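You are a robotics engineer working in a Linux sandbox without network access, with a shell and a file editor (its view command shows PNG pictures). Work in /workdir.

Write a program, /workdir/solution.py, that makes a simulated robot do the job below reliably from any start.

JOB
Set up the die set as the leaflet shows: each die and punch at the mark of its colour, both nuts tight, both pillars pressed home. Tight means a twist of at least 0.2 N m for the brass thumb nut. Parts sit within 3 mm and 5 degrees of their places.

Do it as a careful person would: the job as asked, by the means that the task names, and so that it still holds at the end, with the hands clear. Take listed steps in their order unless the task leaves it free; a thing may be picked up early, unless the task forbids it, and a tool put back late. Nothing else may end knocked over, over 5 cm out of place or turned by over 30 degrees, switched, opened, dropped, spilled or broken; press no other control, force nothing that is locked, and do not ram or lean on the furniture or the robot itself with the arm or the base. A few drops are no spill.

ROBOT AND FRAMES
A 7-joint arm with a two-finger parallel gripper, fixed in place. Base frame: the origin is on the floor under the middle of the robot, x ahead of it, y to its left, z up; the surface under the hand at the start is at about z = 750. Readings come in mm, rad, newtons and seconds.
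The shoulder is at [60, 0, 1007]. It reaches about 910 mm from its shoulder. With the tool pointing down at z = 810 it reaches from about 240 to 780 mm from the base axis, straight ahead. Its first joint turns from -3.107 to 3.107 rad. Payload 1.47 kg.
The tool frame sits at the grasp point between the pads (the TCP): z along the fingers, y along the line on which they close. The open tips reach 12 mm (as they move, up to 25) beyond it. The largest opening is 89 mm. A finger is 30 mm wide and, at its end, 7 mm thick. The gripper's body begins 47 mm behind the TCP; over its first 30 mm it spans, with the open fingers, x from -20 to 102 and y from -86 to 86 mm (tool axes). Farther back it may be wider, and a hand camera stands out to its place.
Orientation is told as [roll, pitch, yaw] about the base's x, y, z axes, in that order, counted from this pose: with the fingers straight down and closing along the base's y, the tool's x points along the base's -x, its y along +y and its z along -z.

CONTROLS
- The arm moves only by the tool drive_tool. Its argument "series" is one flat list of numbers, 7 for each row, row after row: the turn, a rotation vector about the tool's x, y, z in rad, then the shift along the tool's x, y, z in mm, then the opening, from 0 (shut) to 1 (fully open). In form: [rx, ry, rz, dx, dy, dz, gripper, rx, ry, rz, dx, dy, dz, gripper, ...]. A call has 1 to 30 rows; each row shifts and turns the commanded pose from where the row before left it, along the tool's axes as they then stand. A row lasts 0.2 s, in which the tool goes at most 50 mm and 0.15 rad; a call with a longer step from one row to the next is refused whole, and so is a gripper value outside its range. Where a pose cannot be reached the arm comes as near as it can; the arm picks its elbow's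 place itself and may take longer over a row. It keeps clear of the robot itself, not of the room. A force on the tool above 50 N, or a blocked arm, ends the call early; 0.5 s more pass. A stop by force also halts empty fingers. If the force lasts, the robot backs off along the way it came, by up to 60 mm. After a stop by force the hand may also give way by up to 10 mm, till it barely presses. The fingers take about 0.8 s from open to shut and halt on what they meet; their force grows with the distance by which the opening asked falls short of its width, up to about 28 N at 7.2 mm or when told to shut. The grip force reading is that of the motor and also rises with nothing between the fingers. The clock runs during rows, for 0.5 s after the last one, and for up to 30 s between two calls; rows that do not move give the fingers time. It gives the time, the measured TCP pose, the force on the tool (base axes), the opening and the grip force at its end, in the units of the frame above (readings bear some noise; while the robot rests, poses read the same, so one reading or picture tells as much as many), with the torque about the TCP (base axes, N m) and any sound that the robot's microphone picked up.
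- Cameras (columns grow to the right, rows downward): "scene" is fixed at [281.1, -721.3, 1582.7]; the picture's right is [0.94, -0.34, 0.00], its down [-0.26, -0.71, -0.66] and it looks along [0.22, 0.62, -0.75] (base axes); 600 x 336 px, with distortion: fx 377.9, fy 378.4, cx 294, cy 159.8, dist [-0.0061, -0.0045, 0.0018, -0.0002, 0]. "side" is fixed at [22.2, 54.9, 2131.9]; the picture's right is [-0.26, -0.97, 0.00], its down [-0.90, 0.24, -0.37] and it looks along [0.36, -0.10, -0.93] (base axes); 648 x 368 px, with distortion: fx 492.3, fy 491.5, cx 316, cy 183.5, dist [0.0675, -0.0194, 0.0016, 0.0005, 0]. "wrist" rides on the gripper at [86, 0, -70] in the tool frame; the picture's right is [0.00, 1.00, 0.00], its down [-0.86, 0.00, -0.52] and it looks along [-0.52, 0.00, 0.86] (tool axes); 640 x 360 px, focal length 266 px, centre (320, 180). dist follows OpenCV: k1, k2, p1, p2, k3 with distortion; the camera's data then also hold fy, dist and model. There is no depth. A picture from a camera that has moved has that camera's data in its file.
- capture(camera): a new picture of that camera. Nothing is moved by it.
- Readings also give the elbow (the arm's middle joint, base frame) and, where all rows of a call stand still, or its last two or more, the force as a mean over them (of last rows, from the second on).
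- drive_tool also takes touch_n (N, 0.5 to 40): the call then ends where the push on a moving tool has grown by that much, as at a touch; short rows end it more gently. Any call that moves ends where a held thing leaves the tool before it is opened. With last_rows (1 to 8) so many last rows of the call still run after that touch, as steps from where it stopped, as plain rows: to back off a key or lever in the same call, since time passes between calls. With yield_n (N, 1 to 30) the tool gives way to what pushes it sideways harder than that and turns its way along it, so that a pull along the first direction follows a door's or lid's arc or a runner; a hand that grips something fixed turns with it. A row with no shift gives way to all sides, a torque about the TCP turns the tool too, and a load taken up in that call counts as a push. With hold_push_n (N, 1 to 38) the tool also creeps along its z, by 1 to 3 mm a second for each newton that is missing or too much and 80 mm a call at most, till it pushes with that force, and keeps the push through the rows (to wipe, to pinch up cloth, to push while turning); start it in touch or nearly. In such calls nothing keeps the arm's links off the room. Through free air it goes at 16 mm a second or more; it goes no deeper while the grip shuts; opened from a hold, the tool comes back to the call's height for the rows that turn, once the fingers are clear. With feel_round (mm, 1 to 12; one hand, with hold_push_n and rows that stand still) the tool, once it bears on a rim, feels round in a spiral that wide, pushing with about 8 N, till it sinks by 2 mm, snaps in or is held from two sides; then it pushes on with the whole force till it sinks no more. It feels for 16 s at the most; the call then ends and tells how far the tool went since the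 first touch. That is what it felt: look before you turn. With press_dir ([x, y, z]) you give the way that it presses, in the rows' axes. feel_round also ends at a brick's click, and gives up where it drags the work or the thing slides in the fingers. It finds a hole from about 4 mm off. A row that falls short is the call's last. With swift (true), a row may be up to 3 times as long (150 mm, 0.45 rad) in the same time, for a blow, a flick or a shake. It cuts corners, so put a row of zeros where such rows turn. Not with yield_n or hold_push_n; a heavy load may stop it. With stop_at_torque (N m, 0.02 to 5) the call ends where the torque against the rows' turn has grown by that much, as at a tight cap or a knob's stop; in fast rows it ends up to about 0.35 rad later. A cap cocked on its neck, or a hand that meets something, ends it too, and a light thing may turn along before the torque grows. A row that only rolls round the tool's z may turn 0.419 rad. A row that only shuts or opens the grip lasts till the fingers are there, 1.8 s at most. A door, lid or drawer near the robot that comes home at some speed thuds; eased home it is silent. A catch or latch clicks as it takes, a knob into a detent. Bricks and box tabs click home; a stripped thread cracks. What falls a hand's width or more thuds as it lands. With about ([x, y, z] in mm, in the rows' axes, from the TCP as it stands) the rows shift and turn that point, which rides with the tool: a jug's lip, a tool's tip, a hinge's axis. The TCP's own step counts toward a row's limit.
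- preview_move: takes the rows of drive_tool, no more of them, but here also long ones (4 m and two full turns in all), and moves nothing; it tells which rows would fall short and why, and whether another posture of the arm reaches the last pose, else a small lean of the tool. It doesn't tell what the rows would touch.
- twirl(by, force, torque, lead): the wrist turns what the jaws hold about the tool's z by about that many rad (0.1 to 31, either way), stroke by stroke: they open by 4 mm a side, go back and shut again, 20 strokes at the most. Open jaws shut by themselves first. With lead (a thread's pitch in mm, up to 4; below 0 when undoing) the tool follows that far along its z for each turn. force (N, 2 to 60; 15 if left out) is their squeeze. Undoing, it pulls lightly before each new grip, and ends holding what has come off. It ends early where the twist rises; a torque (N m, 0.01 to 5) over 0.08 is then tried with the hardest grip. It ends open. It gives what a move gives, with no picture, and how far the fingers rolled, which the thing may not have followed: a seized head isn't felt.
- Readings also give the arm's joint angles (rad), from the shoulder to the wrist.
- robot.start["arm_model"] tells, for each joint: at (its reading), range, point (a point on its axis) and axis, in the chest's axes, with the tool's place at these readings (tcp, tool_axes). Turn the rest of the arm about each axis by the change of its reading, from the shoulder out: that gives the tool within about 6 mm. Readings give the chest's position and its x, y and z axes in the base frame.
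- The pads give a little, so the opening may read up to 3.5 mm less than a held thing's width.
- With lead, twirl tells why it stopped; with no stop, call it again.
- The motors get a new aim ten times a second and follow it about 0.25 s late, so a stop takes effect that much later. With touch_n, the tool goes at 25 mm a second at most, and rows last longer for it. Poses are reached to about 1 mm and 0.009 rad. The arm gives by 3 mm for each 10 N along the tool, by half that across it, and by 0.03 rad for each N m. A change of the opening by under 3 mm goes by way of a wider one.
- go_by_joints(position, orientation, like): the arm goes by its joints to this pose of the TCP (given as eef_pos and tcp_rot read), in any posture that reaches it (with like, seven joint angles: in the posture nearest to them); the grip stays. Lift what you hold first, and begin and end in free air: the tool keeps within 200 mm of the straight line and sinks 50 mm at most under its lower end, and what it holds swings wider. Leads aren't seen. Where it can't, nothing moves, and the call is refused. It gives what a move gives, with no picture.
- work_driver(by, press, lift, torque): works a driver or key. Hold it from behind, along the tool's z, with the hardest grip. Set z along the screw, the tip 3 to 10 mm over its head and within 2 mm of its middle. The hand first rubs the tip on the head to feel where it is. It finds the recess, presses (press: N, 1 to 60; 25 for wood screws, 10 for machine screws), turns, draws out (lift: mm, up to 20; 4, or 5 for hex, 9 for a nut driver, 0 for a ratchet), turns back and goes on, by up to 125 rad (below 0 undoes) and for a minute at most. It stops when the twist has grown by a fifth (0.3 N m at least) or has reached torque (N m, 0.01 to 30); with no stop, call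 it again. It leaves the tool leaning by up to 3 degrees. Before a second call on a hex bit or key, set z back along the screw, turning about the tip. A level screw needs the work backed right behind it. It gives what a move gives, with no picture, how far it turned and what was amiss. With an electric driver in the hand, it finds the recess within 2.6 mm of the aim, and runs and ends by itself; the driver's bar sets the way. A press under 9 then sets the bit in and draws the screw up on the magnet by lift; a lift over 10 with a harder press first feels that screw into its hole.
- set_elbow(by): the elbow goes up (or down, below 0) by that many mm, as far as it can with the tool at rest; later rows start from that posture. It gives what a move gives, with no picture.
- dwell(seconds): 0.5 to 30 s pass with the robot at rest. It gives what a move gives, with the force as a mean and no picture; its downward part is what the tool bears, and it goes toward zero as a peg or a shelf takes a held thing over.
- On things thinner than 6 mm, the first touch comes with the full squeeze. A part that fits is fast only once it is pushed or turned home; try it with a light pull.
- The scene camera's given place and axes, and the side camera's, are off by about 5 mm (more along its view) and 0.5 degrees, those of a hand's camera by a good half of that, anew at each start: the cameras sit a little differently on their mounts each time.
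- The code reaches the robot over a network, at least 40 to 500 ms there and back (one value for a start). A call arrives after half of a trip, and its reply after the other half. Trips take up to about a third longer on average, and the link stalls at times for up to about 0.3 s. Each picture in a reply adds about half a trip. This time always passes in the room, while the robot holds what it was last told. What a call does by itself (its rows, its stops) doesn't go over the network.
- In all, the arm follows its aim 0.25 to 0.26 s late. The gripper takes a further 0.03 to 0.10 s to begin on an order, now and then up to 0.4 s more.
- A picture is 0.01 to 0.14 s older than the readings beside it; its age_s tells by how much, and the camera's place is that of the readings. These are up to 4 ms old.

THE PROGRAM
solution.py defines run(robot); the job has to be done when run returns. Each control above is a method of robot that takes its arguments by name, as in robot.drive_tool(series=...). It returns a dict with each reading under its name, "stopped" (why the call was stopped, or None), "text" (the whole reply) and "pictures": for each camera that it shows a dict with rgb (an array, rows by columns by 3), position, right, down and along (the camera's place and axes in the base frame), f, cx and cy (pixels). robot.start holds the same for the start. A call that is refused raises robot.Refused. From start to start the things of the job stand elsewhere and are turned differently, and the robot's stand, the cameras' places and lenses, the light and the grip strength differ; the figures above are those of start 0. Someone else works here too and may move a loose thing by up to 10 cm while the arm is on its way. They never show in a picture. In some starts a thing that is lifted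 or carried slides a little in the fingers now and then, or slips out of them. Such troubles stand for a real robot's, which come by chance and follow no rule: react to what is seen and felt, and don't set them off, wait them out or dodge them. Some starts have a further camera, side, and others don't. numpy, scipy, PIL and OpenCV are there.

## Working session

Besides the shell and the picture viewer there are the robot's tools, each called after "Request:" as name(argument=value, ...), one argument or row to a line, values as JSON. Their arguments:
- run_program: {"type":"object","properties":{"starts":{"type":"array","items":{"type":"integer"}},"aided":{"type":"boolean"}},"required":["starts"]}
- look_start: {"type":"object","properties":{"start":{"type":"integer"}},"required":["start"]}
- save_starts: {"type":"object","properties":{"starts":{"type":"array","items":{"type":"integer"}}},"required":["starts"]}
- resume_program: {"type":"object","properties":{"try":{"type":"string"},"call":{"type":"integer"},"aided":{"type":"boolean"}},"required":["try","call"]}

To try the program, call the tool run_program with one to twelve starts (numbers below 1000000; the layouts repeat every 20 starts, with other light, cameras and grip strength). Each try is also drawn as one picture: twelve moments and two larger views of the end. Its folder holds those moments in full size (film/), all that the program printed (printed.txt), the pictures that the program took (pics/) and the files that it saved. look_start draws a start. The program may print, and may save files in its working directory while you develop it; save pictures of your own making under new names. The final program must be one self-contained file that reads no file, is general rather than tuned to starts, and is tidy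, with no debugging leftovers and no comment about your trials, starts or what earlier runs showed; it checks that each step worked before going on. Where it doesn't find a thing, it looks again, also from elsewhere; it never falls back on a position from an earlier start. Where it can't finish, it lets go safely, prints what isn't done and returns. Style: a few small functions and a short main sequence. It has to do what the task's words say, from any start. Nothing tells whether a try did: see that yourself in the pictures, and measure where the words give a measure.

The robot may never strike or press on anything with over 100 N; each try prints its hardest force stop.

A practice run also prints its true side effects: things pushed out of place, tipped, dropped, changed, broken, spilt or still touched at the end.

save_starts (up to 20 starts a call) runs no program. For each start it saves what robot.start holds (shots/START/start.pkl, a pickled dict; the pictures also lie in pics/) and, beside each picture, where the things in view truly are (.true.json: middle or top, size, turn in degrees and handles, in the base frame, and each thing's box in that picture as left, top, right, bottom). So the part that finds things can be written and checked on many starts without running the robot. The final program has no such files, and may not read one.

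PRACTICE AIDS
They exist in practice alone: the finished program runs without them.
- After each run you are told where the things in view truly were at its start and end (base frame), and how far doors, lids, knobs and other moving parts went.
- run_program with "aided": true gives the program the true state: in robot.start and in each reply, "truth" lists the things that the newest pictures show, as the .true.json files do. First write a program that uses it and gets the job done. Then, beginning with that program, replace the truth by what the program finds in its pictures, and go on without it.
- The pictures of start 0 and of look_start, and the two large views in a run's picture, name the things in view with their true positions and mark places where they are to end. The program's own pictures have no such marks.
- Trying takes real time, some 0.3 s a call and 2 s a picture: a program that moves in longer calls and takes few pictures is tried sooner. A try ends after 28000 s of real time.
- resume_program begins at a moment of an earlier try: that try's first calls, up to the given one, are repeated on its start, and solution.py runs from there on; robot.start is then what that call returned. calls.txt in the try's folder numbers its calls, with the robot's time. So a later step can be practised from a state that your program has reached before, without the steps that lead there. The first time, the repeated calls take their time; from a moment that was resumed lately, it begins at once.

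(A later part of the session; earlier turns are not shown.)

View /workdir/tmp/w0.png

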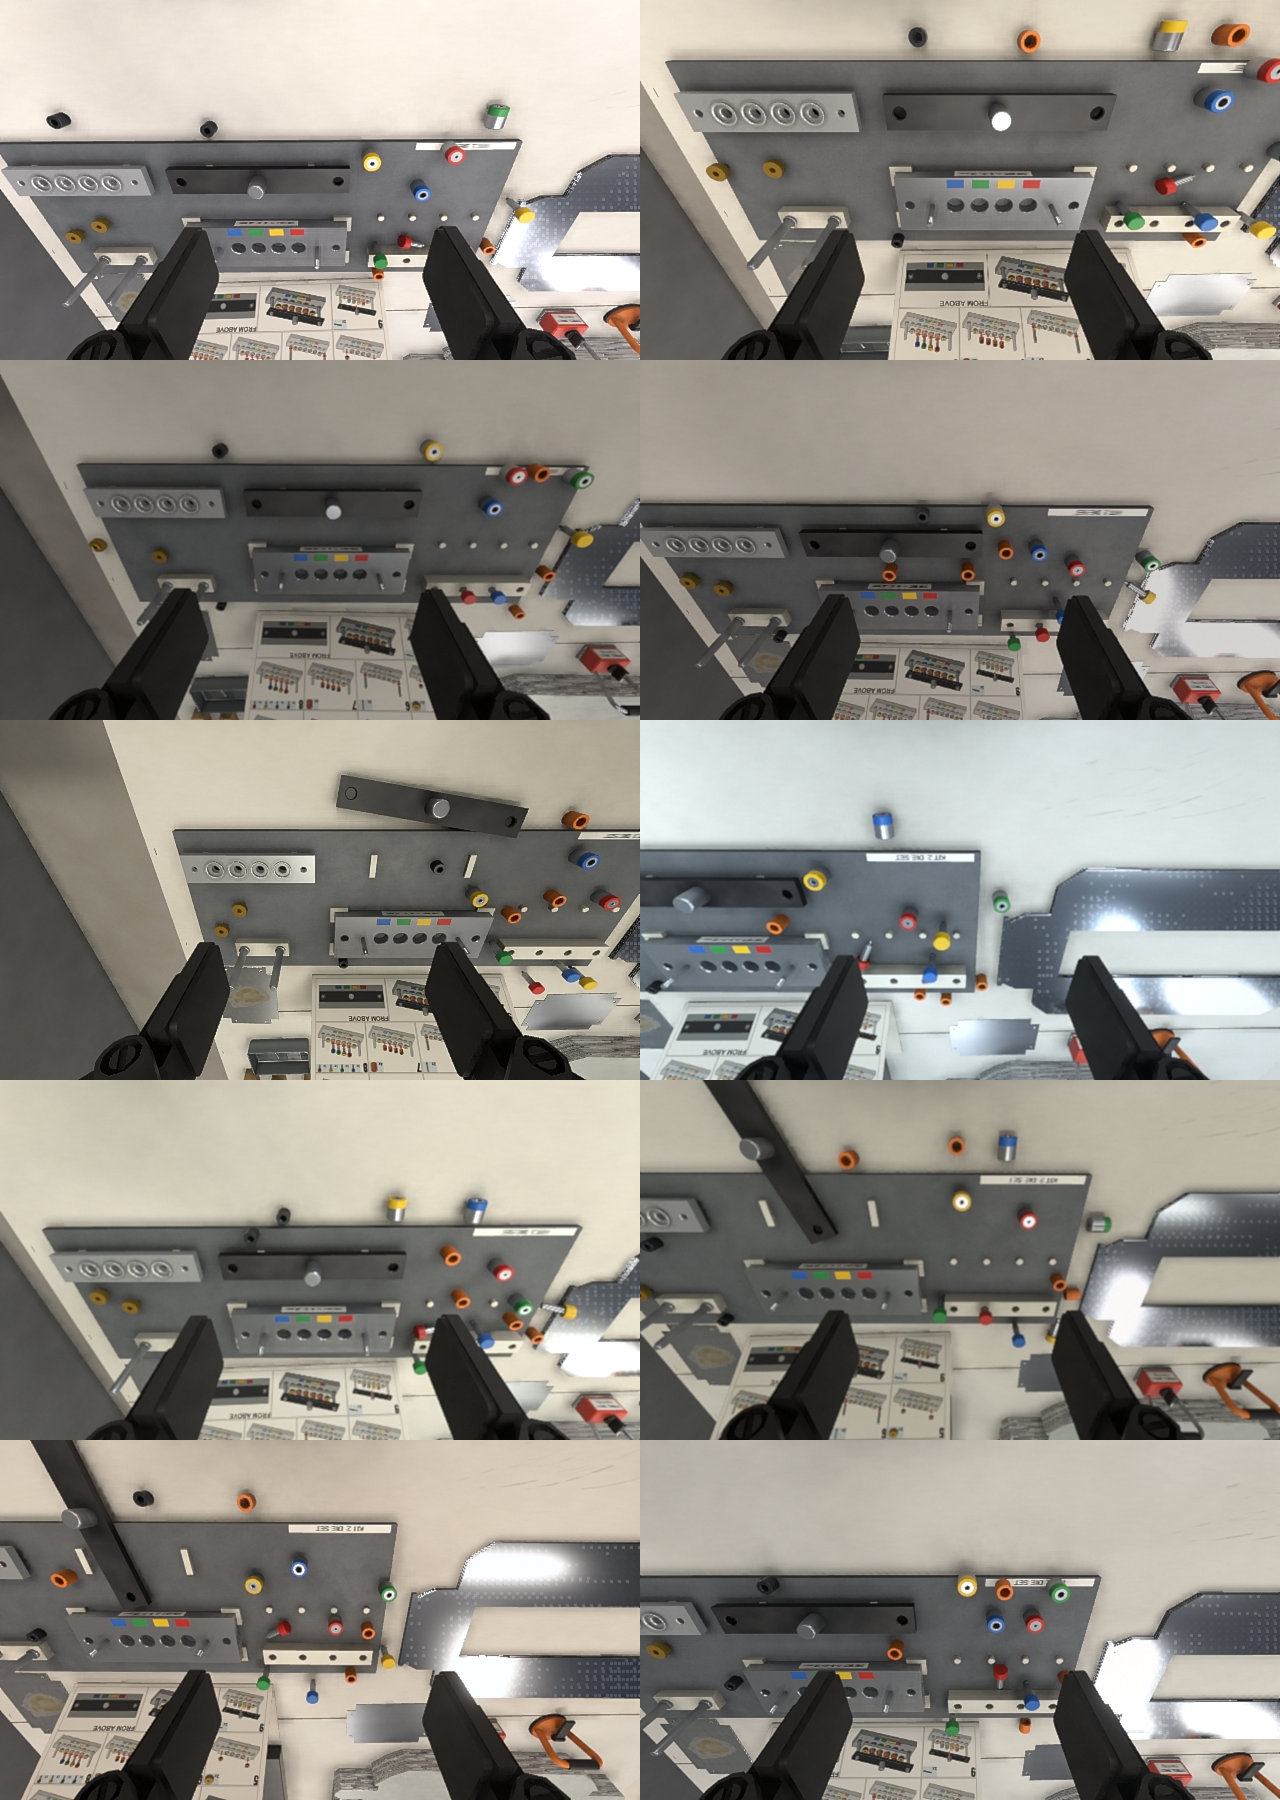

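```bash
cd /workdir; sed -n '120,400p' tmp/sum.txt | sed 's/\.0//g; s/\[2[0-9], 2[0-9], [0-9]*\]//' | cut -c1-90
```

```text
--- 7 [466.8, 212.6, 1075.8] [0, 0, 0] [-0.1, 0.1, 1007.1] [0.475, -068, 007, 1.806, 0, 1.
   blue die [433, 279, 762]  90 90 [745, 780] 
   blue punch [753, 323, 788]  -150 0 [762, 815] 
   green die [544, 432, 763]  -180 90 [745, 780] 
   green punch [691, 181, 788]  -11 0 [762, 815] 
   guide plate [524, -277, 778] [212, 48, 16] -90 0 [770, 786] 
   red die [527, 315, 777]  -90 0 [762, 792] 
   red punch [697, 260, 788]  -90 0 [762, 815] 
   spacer ring [575, -276, 771]  116 0 [762, 780] 
   spacer ring [737, -231, 771]  -88 0 [762, 780] 
   striker plate [431, -42, 781] [280, 44, 42] 20 4 [750, 811] 
   stripper sleeve [429, 211, 762]  -80 0 [750, 774] 
   stripper sleeve [447, 62, 762]  -113 0 [750, 774] 
   stripper sleeve [645, 385, 774]  -7 0 [762, 786] 
   stripper sleeve [683, 422, 760]  -177 90 [746, 775] 
   yellow die [498, 218, 777]  -110 0 [762, 792] 
   yellow punch [775, 408, 759]  -57 79 [740, 778] 
--- 8 [475, 243.9, 1098.5] [0, 0, 0] [0, -0.1, 1007] [0.449, 016, 084, 1.644, -002, 1.48, 
   blue die [527, 210, 777]  -90 0 [762, 792] 
   blue punch [788, 227, 776]  -93 0 [750, 803] 
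   green die [568, 349, 777]  -179 0 [762, 792] 
   green punch [740, 138, 788]  69 0 [762, 815] 
   guide plate [524, -327, 778] [212, 48, 16] -90 0 [770, 786] 
   red die [631, 268, 777]  -42 0 [762, 792] 
   red punch [651, 163, 771]  -144 79 [752, 790] 
   spacer ring [435, -8, 759]  74 0 [750, 768] 
   spacer ring [661, -272, 771]  111 0 [762, 780] 
   striker plate [457, -86, 782] [280, 44, 42] 10 5 [750, 815] 
   stripper sleeve [439, 138, 762]  -132 0 [750, 774] 
   stripper sleeve [549, -163, 774]  30 0 [762, 786] 
   stripper sleeve [644, 325, 774]  -170 0 [762, 786] 
   stripper sleeve [750, 302, 774]  -147 0 [762, 786] 
   yellow die [554, 139, 777]  20 0 [762, 792] 
   yellow punch [697, 363, 776]  138 0 [750, 803] 
--- 9 [414.6, 106.9, 1036.7] [0, 0, -002] [-0, 0.1, 1007] [1.538, -0.737, -0.916, 2.169, -
   blue die [527, 160, 777]  -90 0 [762, 792] 
   blue punch [662, 224, 788]  -152 0 [762, 815] 
   green die [479, 241, 777]  127 0 [762, 792] 
   green punch [724, 96, 788]  103 0 [762, 815] 
   guide plate [524, -377, 778] [212, 48, 16] -90 0 [770, 786] 
   red die [527, 215, 777]  -90 0 [762, 792] 
   red punch [646, 177, 771]  -84 79 [752, 790] 
   spacer ring [474, -151, 771]  107 0 [762, 780] 
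   spacer ring [655, -278, 771]  -167 0 [762, 780] 
   striker plate [524, -95, 791] [280, 44, 42] -90 0 [770, 812] 
   stripper sleeve [479, 169, 774]  -113 0 [762, 786] 
   stripper sleeve [581, 10, 774]  -85 0 [762, 786] 
   stripper sleeve [645, 287, 774]  142 0 [762, 786] 
   stripper sleeve [781, 238, 760]  91 90 [746, 775] 
   yellow die [469, 119, 777]  -162 0 [762, 792] 
   yellow punch [749, 337, 776]  178 0 [750, 803] 
--- 10 [395.3, -60.2, 1070.9] [0, 0, 0] [-0.2, 0.1, 1007] [-1.613, -0.997, 0.846, 2.126, 0
   blue die [446, 260, 763]  -92 90 [745, 780] 
   blue punch [647, 278, 788]  -1 0 [762, 815] 
   green die [435, 310, 765]  52 0 [750, 780] 
   green punch [652, 143, 788]  174 0 [762, 815] 
   guide plate [524, -327, 778] [212, 48, 16] -90 0 [770, 786] 
   red die [527, 265, 777]  -90 0 [762, 792] 
   red punch [734, 242, 771]  -170 79 [752, 790] 
   spacer ring [432, -335, 759]  88 0 [750, 768] 
   spacer ring [746, -288, 771]  -12 0 [762, 780] 
   striker plate [425, 3, 780] [280, 44, 42] -42 4 [750, 810] 
   stripper sleeve [438, 364, 762]  -66 0 [750, 774] 
   stripper sleeve [539, 344, 774]  -79 0 [762, 786] 
   stripper sleeve [607, 381, 760]  -4 90 [746, 775] 
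   stripper sleeve [782, 245, 762]  -46 0 [750, 774] 
   yellow die [474, 184, 777]  -36 0 [762, 792] 
   yellow punch [655, 327, 788]  -49 0 [762, 815] 
--- 11 [433.9, -160.8, 1109.7] [0, 0, 0] [0, 0.2, 1007.1] [-0.805, -0.248, 0.339, 1.874, 0
   blue die [547, 95, 777]  93 0 [762, 792] 
   blue punch [697, 215, 788]  -90 0 [762, 815] 
   green die [510, 258, 777]  116 0 [762, 792] 
   green punch [735, 50, 788]  -88 0 [762, 815] 
   guide plate [524, -377, 778] [212, 48, 16] -90 0 [770, 786] 
   red die [648, 194, 777]  77 0 [762, 792] 
   red punch [728, 122, 771]  -171 79 [750, 792] 
   spacer ring [584, -249, 771]  -87 0 [762, 780] 
   spacer ring [739, -149, 771]  -147 0 [762, 780] 
   striker plate [524, -95, 791] [280, 44, 42] -90 0 [770, 812] 
   stripper sleeve [468, 14, 774]  55 0 [762, 786] 
   stripper sleeve [469, -77, 774]  -126 0 [762, 786] 
   stripper sleeve [573, 324, 762]  -146 0 [750, 774] 
   stripper sleeve [577, 254, 774]  -46 0 [762, 786] 
   yellow die [435, 71, 762]  88 90 [745, 780] 
   yellow punch [687, 328, 776]  -61 0 [750, 803] 
--- 12 [397.6, -356.4, 1052.1] [0, 0, 0] [-0, 0.1, 1007] [-1.248, 044, 0.447, 1.751, -019,
   blue die [545, 275, 777]  95 0 [762, 792] 
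   blue punch [697, 315, 788]  -90 0 [762, 815] 
   green die [439, 335, 762]  89 90 [745, 780] 
   green punch [697, 205, 788]  -90 0 [762, 815] 
   guide plate [524, -277, 778] [212, 48, 16] -90 0 [770, 786] 
   red die [527, 315, 777]  -90 0 [762, 792] 
   red punch [660, 270, 771]  4 79 [750, 792] 
   spacer ring [427, -293, 759]  -22 0 [750, 768] 
   spacer ring [576, -129, 771]  -74 0 [762, 780] 
   striker plate [524, 5, 791] [280, 44, 42] -90 0 [770, 812] 
   stripper sleeve [487, 207, 774]  -5 0 [762, 786] 
   stripper sleeve [585, -38, 774]  -1 0 [762, 786] 
   stripper sleeve [663, 434, 760]  10 90 [746, 775] 
   stripper sleeve [784, 333, 760]  -94 90 [746, 775] 
   yellow die [446, 240, 765]  -65 0 [750, 780] 
   yellow punch [584, 371, 788]  -105 0 [762, 815] 
--- 13 [409.6, -61.1, 1041.3] [-002, -002, 0] [-0.1, -0.1, 1007] [1.22, -0.942, -0.915, 2.
   blue die [424, 247, 765]  156 0 [750, 780] 
   blue punch [697, 265, 788]  -90 0 [762, 815] 
   green die [486, 297, 777]  85 0 [762, 792] 
   green punch [697, 155, 788]  -90 0 [762, 815] 
   guide plate [524, -327, 778] [212, 48, 16] -90 0 [770, 786] 
   red die [527, 265, 777]  -90 0 [762, 792] 
   red punch [633, 206, 771]  104 79 [752, 790] 
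   spacer ring [470, -302, 771]  167 0 [762, 780] 
   spacer ring [750, -299, 771]  -137 0 [762, 780] 
   striker plate [524, -45, 791] [280, 44, 42] -90 0 [770, 812] 
   stripper sleeve [441, -21, 762]  142 0 [750, 774] 
   stripper sleeve [450, 106, 762]  16 0 [750, 774] 
   stripper sleeve [486, 378, 762]  -100 0 [750, 774] 
   stripper sleeve [671, 377, 762]  23 0 [750, 774] 
   yellow die [527, 155, 777]  -90 0 [762, 792] 
   yellow punch [556, 314, 788]  12 0 [762, 815] 
--- 14 [439.6, -43.5, 1022.7] [0, 0, 0] [-0, -0, 1007.1] [1.321, -0.874, -118, 2.152, -0.7
   blue die [553, 271, 777]  -138 0 [762, 792] 
   blue punch [669, 309, 788]  -63 0 [762, 815] 
   green die [523, 390, 777]  -65 0 [762, 792] 
   green punch [738, 191, 788]  21 0 [762, 815] 
   guide plate [524, -277, 778] [212, 48, 16] -90 0 [770, 786] 
   red die [515, 325, 777]  -105 0 [762, 792] 
   red punch [737, 250, 771]  -169 79 [752, 790] 
   spacer ring [441, -115, 759]  -93 90 [746, 772] 
   spacer ring [654, -267, 771]  81 0 [762, 780] 
   striker plate [444, -11, 781] [280, 44, 42] -12 4 [750, 813] 
   stripper sleeve [426, 125, 762]  -107 0 [750, 774] 
   stripper sleeve [427, 286, 762]  -174 0 [750, 774] 
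   stripper sleeve [450, 301, 760]  -90 90 [746, 775] 
   stripper sleeve [752, 371, 774]  -43 0 [762, 786] 
   yellow die [433, 205, 763]  90 90 [745, 780] 
   yellow punch [590, 416, 776]  31 0 [750, 803] 
--- 15 [391.2, 3.5, 1059.4] [0, 0, -002] [-0.1, -0.1, 1007.1] [1.312, -0.935, -0.817, 2.19
   blue die [427, 163, 765]  159 0 [750, 780] 
   blue punch [673, 204, 788]  -137 0 [762, 815] 
   green die [435, 249, 762]  -89 90 [745, 780] 
   green punch [674, 120, 788]  7 0 [762, 815] 
   guide plate [524, -377, 778] [212, 48, 16] -90 0 [770, 786] 
   red die [527, 215, 777]  -90 0 [762, 792] 
   red punch [697, 160, 788]  -90 0 [762, 815] 
   spacer ring [455, -159, 759]  -36 0 [750, 768] 
   spacer ring [683, -287, 771]  145 0 [762, 780] 
   striker plate [524, -95, 791] [280, 44, 42] -90 0 [770, 812] 
   stripper sleeve [448, 297, 760]  88 90 [746, 775] 
   stripper sleeve [475, 163, 774]  16 0 [762, 786] 
   stripper sleeve [544, 261, 774]  -44 0 [762, 786] 
   stripper sleeve [581, -89, 774]  76 0 [762, 786] 
   yellow die [436, 81, 763]  -89 90 [747, 778] 
   yellow punch [728, 274, 788]  -44 0 [762, 815] 
--- 16 [420.4, -329.5, 1063.8] [0, 0, 0] [-0.1, 0.1, 1007.1] [-0.988, 031, 0.251, 1.73, -0
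   blue die [552, 212, 777]  90 0 [762, 792] 
   blue punch [697, 265, 788]  -90 0 [762, 815] 
   green die [450, 283, 765]  -156 0 [750, 780] 
   green punch [675, 132, 788]  -61 0 [762, 815] 
   guide plate [524, -327, 778] [212, 48, 16] -90 0 [770, 786] 
   red die [527, 265, 777]  -90 0 [762, 792] 
   red punch [697, 210, 788]  -90 0 [762, 815] 
   spacer ring [659, -275, 771]  5 0 [762, 780] 
   spacer ring [772, -308, 759]  -168 90 [746, 772] 
   striker plate [524, -45, 791] [280, 44, 42] -90 0 [770, 812] 
   stripper sleeve [476, -38, 774]  -102 0 [762, 786] 
   stripper sleeve [575, 134, 774]  -88 0 [762, 786] 
   stripper sleeve [667, 379, 760]  4 90 [746, 775] 
   stripper sleeve [775, 334, 762]  152 0 [750, 774] 
   yellow die [430, 162, 765]  23 0 [750, 780] 
   yellow punch [620, 331, 788]  41 0 [762, 815] 
--- 17 [533.4, -22.4, 1019.4] [002, 0, 0] [0.2, -0, 1006.9] [-1.838, -0.801, 1.33, 1.848, 
   blue die [527, 310, 777]  -90 0 [762, 792] 
   blue punch [770, 386, 776]  -128 0 [750, 803] 
   green die [498, 449, 777]  100 0 [762, 792] 
   green punch [725, 233, 788]  110 0 [762, 815] 
   guide plate [524, -227, 778] [212, 48, 16] -90 0 [770, 786] 
   red die [570, 367, 777]  -179 0 [762, 792] 
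   red punch [735, 323, 771]  17 79 [755, 788] 
   spacer ring [444, -165, 759]  -135 0 [750, 768] 
   spacer ring [772, -160, 759]  90 90 [746, 772] 
   striker plate [444, 59, 781] [280, 44, 42] -5 4 [750, 813] 
   stripper sleeve [440, 205, 762]  -175 0 [750, 774] 
   stripper sleeve [440, 411, 762]  56 0 [750, 774] 
   stripper sleeve [483, 265, 774]  24 0 [762, 786] 
   stripper sleeve [611, 447, 774]  -49 0 [762, 786] 
   yellow die [558, 243, 777]  110 0 [762, 792] 
   yellow punch [744, 488, 776]  -165 0 [750, 803] 
--- 18 [406.4, 221.7, 1077.5] [0, 0, 0] [0.1, -0.1, 1007] [0.915, -0.241, -0.3, 1.965, -07
   blue die [545, 270, 777]  112 0 [762, 792] 
   blue punch [751, 342, 788]  -58 0 [762, 815] 
   green die [432, 363, 763]  91 90 [745, 780] 
   green punch [697, 205, 788]  -90 0 [762, 815] 
   guide plate [524, -277, 778] [212, 48, 16] -90 0 [770, 786] 
   red die [527, 315, 777]  -90 0 [762, 792] 
   red punch [763, 292, 765]  -110 59 [740, 791] 
   spacer ring [453, -145, 759]  90 90 [746, 772] 
   spacer ring [533, -114, 771]  -119 0 [762, 780] 
   striker plate [456, 153, 781] [280, 44, 42] -84 16 [750, 811] 
   stripper sleeve [449, 409, 762]  -69 0 [750, 774] 
   stripper sleeve [563, 106, 774]  -56 0 [762, 786] 
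   stripper sleeve [746, 24, 774]  22 0 [762, 786] 
   stripper sleeve [751, 421, 762]  72 0 [750, 774] 
   yellow die [589, 210, 777]  22 0 [762, 792] 
   yellow punch [656, 429, 776]  78 0 [750, 803] 
--- 19 [447.3, 73.6, 1030.1] [0, 0, 0] [-0.1, 0.1, 1006.9] [1.525, -0.695, -116, 2.115, -0
   blue die [565, 244, 777]  -117 0 [762, 792] 
   blue punch [720, 303, 788]  113 0 [762, 815] 
   green die [627, 428, 765]  -45 0 [750, 780] 
   green punch [670, 212, 788]  99 0 [762, 815] 
   guide plate [524, -277, 778] [212, 48, 16] -90 0 [770, 786] 
   red die [500, 331, 777]  152 0 [762, 792] 
   red punch [647, 268, 771]  -10 79 [752, 790] 
   spacer ring [655, -219, 771]  -117 0 [762, 780] 
   spacer ring [780, -216, 759]  -148 0 [750, 768] 
   striker plate [444, 2, 777] [280, 44, 42] 91 16 [750, 805] 
   stripper sleeve [443, 301, 762]  12 0 [750, 774] 
   stripper sleeve [568, 333, 774]  35 0 [762, 786] 
   stripper sleeve [569, 388, 774]  141 0 [762, 786] 
   stripper sleeve [579, 175, 774]  162 0 [762, 786] 
   yellow die [528, 181, 777]  -48 0 [762, 792] 
   yellow punch [741, 367, 788]  11 0 [762, 815] 
```

View /workdir/tmp/w10.png

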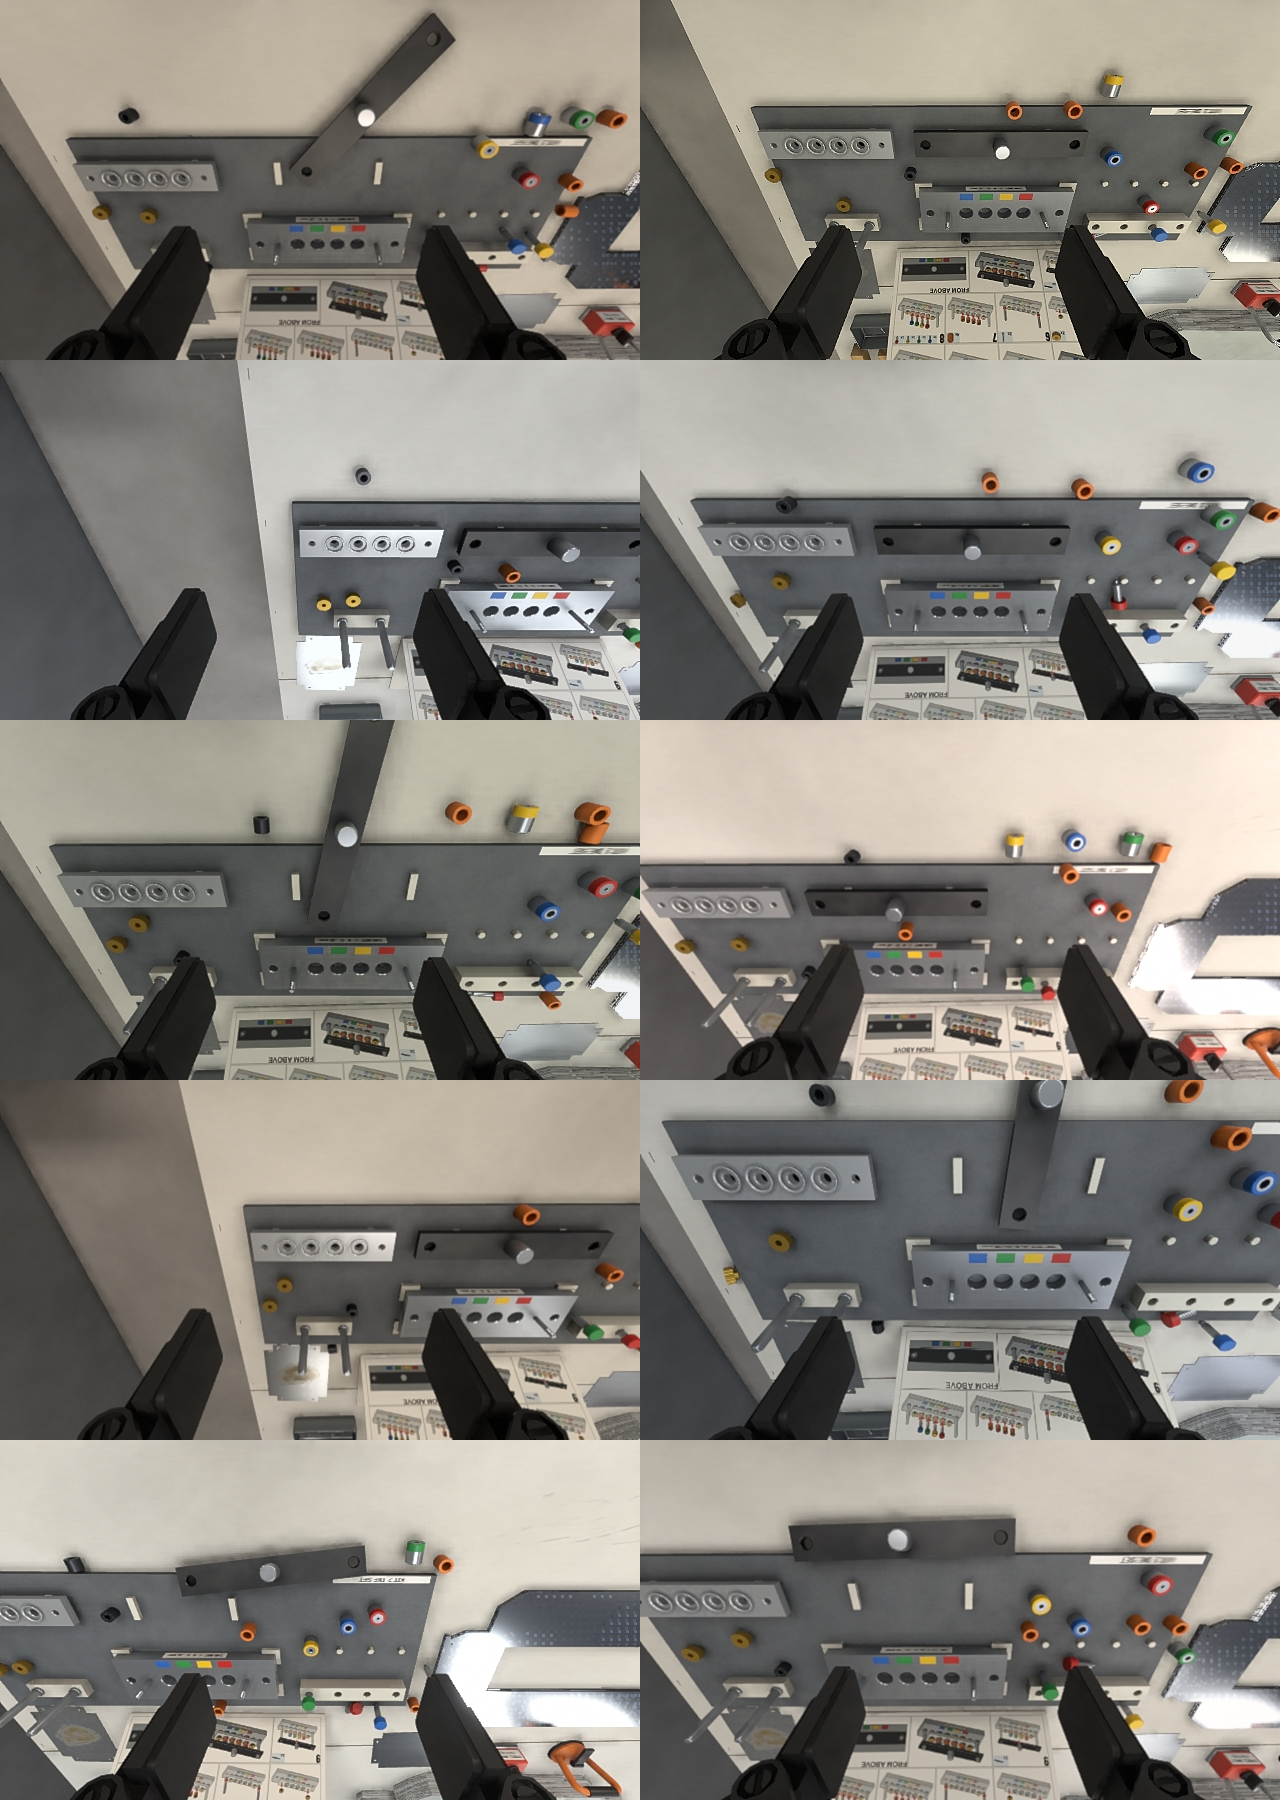

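```bash
cd /workdir; mkdir -p dev; cat > dev/lib0.py <<'E'
import numpy as np, pickle, cv2
from scipy.spatial.transform import Rotation as Rot
R0=np.diag([-1.,1,-1])
def rot(roll=0,pitch=0,yaw=0): return Rot.from_euler('xyz',[roll,pitch,yaw]).as_matrix()@R0
class Arm:
    def __init__(s,robot):
        s.r=robot; s.take(robot.start); s.p=s.pos.copy(); s.R=s.Rm.copy(); s.g=min(1,s.gap/89); s.n=0
    def take(s,o):
        s.o=o; s.pos=np.array(o['eef_pos'],float); s.Rm=rot(*o['tcp_rot']); s.gap=o['finger_gap']; s.F=np.array(o['ft_force']); return o
    def rows(s,p,R,g,v=45,w=0.14):
        p=np.array(p,float)
        rv=Rot.from_matrix(s.R.T@R).as_rotvec()
        n=int(max(1,np.ceil(np.linalg.norm(p-s.p)/v),np.ceil(np.linalg.norm(rv)/w)))
        d=(p-s.p)/n; out=[]; Rc=s.R
        for i in range(n):
            out.append([*(rv/n),*(Rc.T@d),g]); Rc=Rc@Rot.from_rotvec(rv/n).as_matrix()
        return out
    def go(s,p=None,R=None,g=None,v=45,w=0.14,still=0,**k):
        p=s.p if p is None else np.array(p,float); R=s.R if R is None else R; g=s.g if g is None else g
        rows=s.rows(p,R,g,v,w)+[[0]*6+[g]]*still
        for i in range(0,len(rows),30):
            o=s.take(s.r.drive_tool(series=[float(x) for r in rows[i:i+30] for x in r],**k))
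            if o['stopped']: break
        s.p,s.R,s.g=p,R,g
        print('go',p.round(1),'->',s.pos,'rot err',Rot.from_matrix(R.T@s.Rm).as_rotvec().round(4),'F',s.F,'gap',s.gap,o['stopped'],o['joint angles'],'t',o['t'],list(o.get('pictures',{})))
        if o['stopped']: s.p=s.pos.copy(); s.R=s.Rm.copy()
        return o
    def snap(s,name,cam='wrist'):
        o=s.r.capture(camera=cam); pickle.dump(o,open(name+'.pkl','wb')); return o
E
cat dev/lib0.py > solution.py; cat >> solution.py <<'E'
def run(robot):
    a=Arm(robot)
    o=a.go([560,-95,1080],rot(0,-0.3,0)); print(o['text']); print(o.keys())
    o=a.snap('a'); print(o['text'])
    a.go([760,-95,1090],rot(0,-0.5,0)); a.snap('b')
    for y in (0,-95,-190):
        a.go([840,y,1030],rot(0,-0.6,0)); a.snap('c%d'%y)
    for y in (-190,-95,0):
        a.go([770,y,930],rot(0,-0.5,0)); a.snap('d%d'%y)
    a.go([660,-95,900],rot(0,0,0)); a.snap('e')
    a.go([660,-377,950],rot(0,0,0)); a.snap('f')
    a.go([540,-377,860],rot(0,0,0)); a.snap('g')
    a.go([540,-95,880],rot(0,0,0)); a.snap('h')
    a.go([520,180,860],rot(0,0,0)); a.snap('i')
    a.go([700,180,870],rot(0,0,0)); a.snap('j')
E
```

```text
(no output)
```

Request:
run_program(
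  starts=[0],
  aided=true,
)

```text
start 0: the program ran to its end; ended at 28 s after 28 calls; force stops 0; side effects: none; picture: runs/003_start0/film.png
truly, at the start (base frame, mm): red die middle [478.0, 194.0, 777.0], turned 62.0 degrees; stripper sleeve middle [748.0, 326.0, 762.0], turned -49.0 degrees; red punch middle [666.0, 170.0, 771.0], turned -23.0 degrees; yellow die middle [488.0, 75.0, 777.0], turned -6.0 degrees; stripper sleeve middle [742.0, 113.0, 774.0], turned 130.0 degrees; yellow punch middle [581.0, 328.0, 776.0], turned -116.0 degrees; green die middle [430.0, 251.0, 762.0], turned 90.0 degrees; stripper sleeve middle [644.0, 221.0, 774.0], turned -15.0 degrees; green punch middle [673.0, 104.0, 788.0], turned 75.0 degrees; blue die middle [544.0, 159.0, 777.0], turned -168.0 degrees; stripper sleeve middle [684.0, 317.0, 762.0], turned 65.0 degrees; blue punch middle [697.0, 215.0, 788.0], turned -90.0 degrees; guide plate middle [524.0, -377.0, 778.0], turned -90.0 degrees; spacer ring middle [432.0, -378.0, 759.0], turned 30.0 degrees; spacer ring middle [446.0, -164.0, 759.0], turned -55.0 degrees; striker plate middle [524.0, -95.0, 791.0], turned -90.0 degrees
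truly, at the end (base frame, mm): red die middle [478.0, 194.0, 777.0], turned 62.0 degrees; stripper sleeve middle [748.0, 326.0, 762.0], turned -49.0 degrees; red punch middle [666.0, 170.0, 771.0], turned -23.0 degrees; yellow die middle [488.0, 75.0, 777.0], turned -6.0 degrees; stripper sleeve middle [742.0, 113.0, 774.0], turned 130.0 degrees; yellow punch middle [581.0, 328.0, 776.0], turned -116.0 degrees; green die middle [430.0, 251.0, 762.0], turned 90.0 degrees; stripper sleeve middle [644.0, 221.0, 774.0], turned -15.0 degrees; green punch middle [673.0, 104.0, 788.0], turned 75.0 degrees; blue die middle [544.0, 159.0, 777.0], turned -168.0 degrees; stripper sleeve middle [684.0, 317.0, 762.0], turned 65.0 degrees; blue punch middle [697.0, 215.0, 788.0], turned -90.0 degrees; guide plate middle [524.0, -377.0, 778.0], turned -90.0 degrees; spacer ring middle [432.0, -378.0, 759.0], turned 30.0 degrees; spacer ring middle [446.0, -164.0, 759.0], turned -55.0 degrees; striker plate middle [524.0, -95.0, 791.0], turned -90.0 degrees
topped', 'text', 't', 'eef_pos', 'tcp_rot', 'ft_force', 'ft_torque', 'finger_gap', 'gripper_force', 'joint angles', 'elbow', "joints allow a turn about the tool's z of", 'chest position', 'chest axes', 'truth', 'pictures'])
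taken
go [ 760.  -95. 1090.] -> [ 760.3  -95.9 1089.6] rot err [ 0.0006  0.003  -0.0026] F [ 1.3  0.5 -0.7] gap 88.7 None [2.21, -1.04, -1.506, 1.21, -1.255, 1.337, -2.791] t 4.2 []
go [ 840.    0. 1030.] -> [ 8.3910e+02 -6.0000e-01  1.0297e+03] rot err [ 0.0017  0.003  -0.0033] F [-0.3  0.1  0.5] gap 88.7 None [2.525, -1.147, -1.676, 1.049, -1.415, 1.155, -2.669] t 6.0 []
go [ 840.  -95. 1030.] -> [ 838.6  -94.7 1030.6] rot err [-0.0028  0.001  -0.0041] F [-0.4  0.4  0.4] gap 88.7 None [2.414, -1.18, -1.646, 0.997, -1.372, 1.145, -2.84] t 7.5 []
go [ 840. -190. 1030.] -> [ 839.  -189.2 1030.2] rot err [-0.0028  0.001  -0.0041] F [-0.1  0.9  1.4] gap 88.7 None [2.412, -1.26, -1.553, 0.782, -1.405, 1.204, -3.065] t 8.9 []
go [ 770. -190.  930.] -> [ 770.2 -189.8  929.6] rot err [ 0.003  -0.003   0.0018] F [-0.4 -0.4  0.8] gap 88.7 None [2.053, -1.309, -1.6, 1.349, -1.449, 1.115, -2.85] t 11.2 []
go [770. -95. 930.] -> [769.6 -95.5 930.5] rot err [ 0.003  -0.003   0.0018] F [0.2 0.1 0.4] gap 88.7 None [2.121, -1.269, -1.604, 1.47, -1.501, 1.121, -2.644] t 13.4 []
go [770.   0. 930.] -> [ 7.706e+02 -1.000e-01  9.301e+02] rot err [ 0.002 -0.003  0.   ] F [0.3 0.  0.4] gap 88.7 None [2.255, -1.222, -1.635, 1.504, -1.525, 1.127, -2.464] t 15.0 []
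go [660. -95. 900.] -> [660.8 -94.4 899.8] rot err [-0.003 -0.007 -0.   ] F [-1.1  0.4 -0.4] gap 88.7 None [2.128, -1.197, -1.602, 1.447, -1.197, 1.578, -2.71] t 16.6 []
go [ 660. -377.  950.] -> [ 659.4 -262.4  930.4] rot err [ 0.002  0.003 -0.   ] F [ 0.1  0.5 -0.2] gap 88.7 None [2.131, -1.421, -1.272, 1.068, -1.581, 1.908, -3.061] t 19.4 []
go [ 540. -377.  860.] -> [ 539.9 -261.6  839.3] rot err [0.002 0.002 0.002] F [ 0.5 -0.7  0.1] gap 88.7 None [1.627, -1.644, -1.318, 1.785, -1.592, 1.836, -2.883] t 21.2 []
go [540. -95. 880.] -> [541.4  20.2 859.1] rot err [ 0.003  0.003 -0.   ] F [1.  0.1 0.4] gap 88.7 None [2.0, -1.614, -1.292, 2.028, -1.484, 1.845, -2.248] t 23.6 []
go [520. 180. 860.] -> [521.2 294.6 839.7] rot err [0.006 0.003 0.004] F [-0.2  0.2 -0.1] gap 88.7 None [2.679, -1.55, -1.388, 1.777, -1.51, 1.751, -1.817] t 25.9 []
go [700. 180. 870.] -> [682.7 294.6 848.6] rot err [0.002 0.004 0.002] F [0.6 0.2 1.1] gap 88.7 None [3.07, -1.41, -1.576, 0.92, -1.436, 1.667, -2.286] t 27.8 []
```

```bash
cd /workdir; ls runs/003_start0 runs/003_start0/pics; head -30 runs/003_start0/printed.txt | cut -c1-400; cat runs/003_start0/calls.txt | cut -c1-200 | head -30; python3 -c "
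import pickle,numpy as np
from PIL import Image
ims=[pickle.load(open(f'runs/003_start0/{s}.pkl','rb'))['pictures']['wrist']['rgb'][::-1,::-1] for s in ['a','b','c0','c-95','c-190','d0','d-95','d-190']]
Image.fromarray(np.vstack([np.hstack(ims[i:i+2]) for i in range(0,8,2)])).save(f'tmp/a.png')
"
```

```text
runs/003_start0:
a.pkl
b.pkl
c-190.pkl
c-95.pkl
c0.pkl
calls.txt
d-190.pkl
d-95.pkl
d0.pkl
e.pkl
f.pkl
film
film.png
g.pkl
h.pkl
i.pkl
j.pkl
pics
printed.txt
solution.py

runs/003_start0/pics:
000_scene.json
000_scene.png
000_side.json
000_side.png
000_wrist.json
000_wrist.png
002_wrist.json
002_wrist.png
004_wrist.json
004_wrist.png
007_wrist.json
007_wrist.png
009_wrist.json
009_wrist.png
011_wrist.json
011_wrist.png
014_wrist.json
014_wrist.png
016_wrist.json
016_wrist.png
018_wrist.json
018_wrist.png
021_wrist.json
021_wrist.png
023_wrist.json
023_wrist.png
025_wrist.json
025_wrist.png
028_wrist.json
028_wrist.png
030_wrist.json
030_wrist.png
032_wrist.json
032_wrist.png
go [ 560.  -95. 1080.] -> [ 559.6  -94.8 1079.1] rot err [-0.0006  0.005  -0.0019] F [ 0.  -0.2 -0.3] gap 88.7 None [1.585, -1.028, -1.119, 1.869, -1.049, 1.518, -2.641] t 1.6 []
t: 1.6
eef_pos: [559.6, -94.8, 1079.1]
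tcp_rot: [0.0, -0.295, 0.002]
ft_force: [0.0, -0.2, -0.3]
ft_torque: [-0.01, 0.04, 0.0]
finger_gap: 88.7
gripper_force: 0.1
joint angles: [1.585, -1.028, -1.119, 1.869, -1.049, 1.518, -2.641]
elbow: [110.5, -237.7, 1175.8]
joints allow a turn about the tool's z of: [6.283, -0.524]
chest position: [0.1, -0.0, 1006.9]
chest axes: [[1.0, 0.0, 0.0], [0.0, 1.0, 0.0], [0.0, 0.0, 1.0]]
dict_keys(['stopped', 'text', 't', 'eef_pos', 'tcp_rot', 'ft_force', 'ft_torque', 'finger_gap', 'gripper_force', 'joint angles', 'elbow', "joints allow a turn about the tool's z of", 'chest position', 'chest axes', 'truth', 'pictures'])
taken
go [ 760.  -95. 1090.] -> [ 760.3  -95.9 1089.6] rot err [ 0.0006  0.003  -0.0026] F [ 1.3  0.5 -0.7] gap 88.7 None [2.21, -1.04, -1.506, 1.21, -1.255, 1.337, -2.791] t 4.2 []
go [ 840.    0. 1030.] -> [ 8.3910e+02 -6.0000e-01  1.0297e+03] rot err [ 0.0017  0.003  -0.0033] F [-0.3  0.1  0.5] gap 88.7 None [2.525, -1.147, -1.676, 1.049, -1.415, 1.155, -2.669] t 6.0 []
go [ 840.  -95. 1030.] -> [ 838.6  -94.7 1030.6] rot err [-0.0028  0.001  -0.0041] F [-0.4  0.4  0.4] gap 88.7 None [2.414, -1.18, -1.646, 0.997, -1.372, 1.145, -2.84] t 7.5 []
go [ 840. -190. 1030.] -> [ 839.  -189.2 1030.2] rot err [-0.0028  0.001  -0.0041] F [-0.1  0.9  1.4] gap 88.7 None [2.412, -1.26, -1.553, 0.782, -1.405, 1.204, -3.065] t 8.9 []
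go [ 770. -190.  930.] -> [ 770.2 -189.8  929.6] rot err [ 0.003  -0.003   0.0018] F [-0.4 -0.4  0.8] gap 88.7 None [2.053, -1.309, -1.6, 1.349, -1.449, 1.115, -2.85] t 11.2 []
go [770. -95. 930.] -> [769.6 -95.5 930.5] rot err [ 0.003  -0.003   0.0018] F [0.2 0.1 0.4] gap 88.7 None [2.121, -1.269, -1.604, 1.47, -1.501, 1.121, -2.644] t 13.4 []
go [770.   0. 930.] -> [ 7.706e+02 -1.000e-01  9.301e+02] rot err [ 0.002 -0.003  0.   ] F [0.3 0.  0.4] gap 88.7 None [2.255, -1.222, -1.635, 1.504, -1.525, 1.127, -2.464] t 15.0 []
go [660. -95. 900.] -> [660.8 -94.4 899.8] rot err [-0.003 -0.007 -0.   ] F [-1.1  0.4 -0.4] gap 88.7 None [2.128, -1.197, -1.602, 1.447, -1.197, 1.578, -2.71] t 16.6 []
go [ 660. -377.  950.] -> [ 659.4 -262.4  930.4] rot err [ 0.002  0.003 -0.   ] F [ 0.1  0.5 -0.2] gap 88.7 None [2.131, -1.421, -1.272, 1.068, -1.581, 1.908, -3.061] t 19.4 []
go [ 540. -377.  860.] -> [ 539.9 -261.6  839.3] rot err [0.002 0.002 0.002] F [ 0.5 -0.7  0.1] gap 88.7 None [1.627, -1.644, -1.318, 1.785, -1.592, 1.836, -2.883] t 21.2 []
go [540. -95. 880.] -> [541.4  20.2 859.1] rot err [ 0.003  0.003 -0.   ] F [1.  0.1 0.4] gap 88.7 None [2.0, -1.614, -1.292, 2.028, -1.484, 1.845, -2.248] t 23.6 []
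go [520. 180. 860.] -> [521.2 294.6 839.7] rot err [0.006 0.003 0.004] F [-0.2  0.2 -0.1] gap 88.7 None [2.679, -1.55, -1.388, 1.777, -1.51, 1.751, -1.817] t 25.9 []
go [700. 180. 870.] -> [682.7 294.6 848.6] rot err [0.002 0.004 0.002] F [0.6 0.2 1.1] gap 88.7 None [3.07, -1.41, -1.576, 0.92, -1.436, 1.667, -2.286] t 27.8 []
1 1.6 s drive_tool
2 1.7 s capture
3 4.2 s drive_tool
4 4.4 s capture
5 6.0 s drive_tool
6 6.2 s capture
7 7.5 s drive_tool
8 7.6 s capture
9 8.9 s drive_tool
10 9.1 s capture
11 11.2 s drive_tool
12 11.3 s capture
13 13.4 s drive_tool
14 13.5 s capture
15 15.0 s drive_tool
16 15.1 s capture
17 16.6 s drive_tool
18 16.7 s capture
19 19.4 s drive_tool
20 19.6 s capture
21 21.2 s drive_tool
22 21.4 s capture
23 23.6 s drive_tool
24 23.8 s capture
25 25.9 s drive_tool
26 26.0 s capture
27 27.8 s drive_tool
28 28.0 s capture
```

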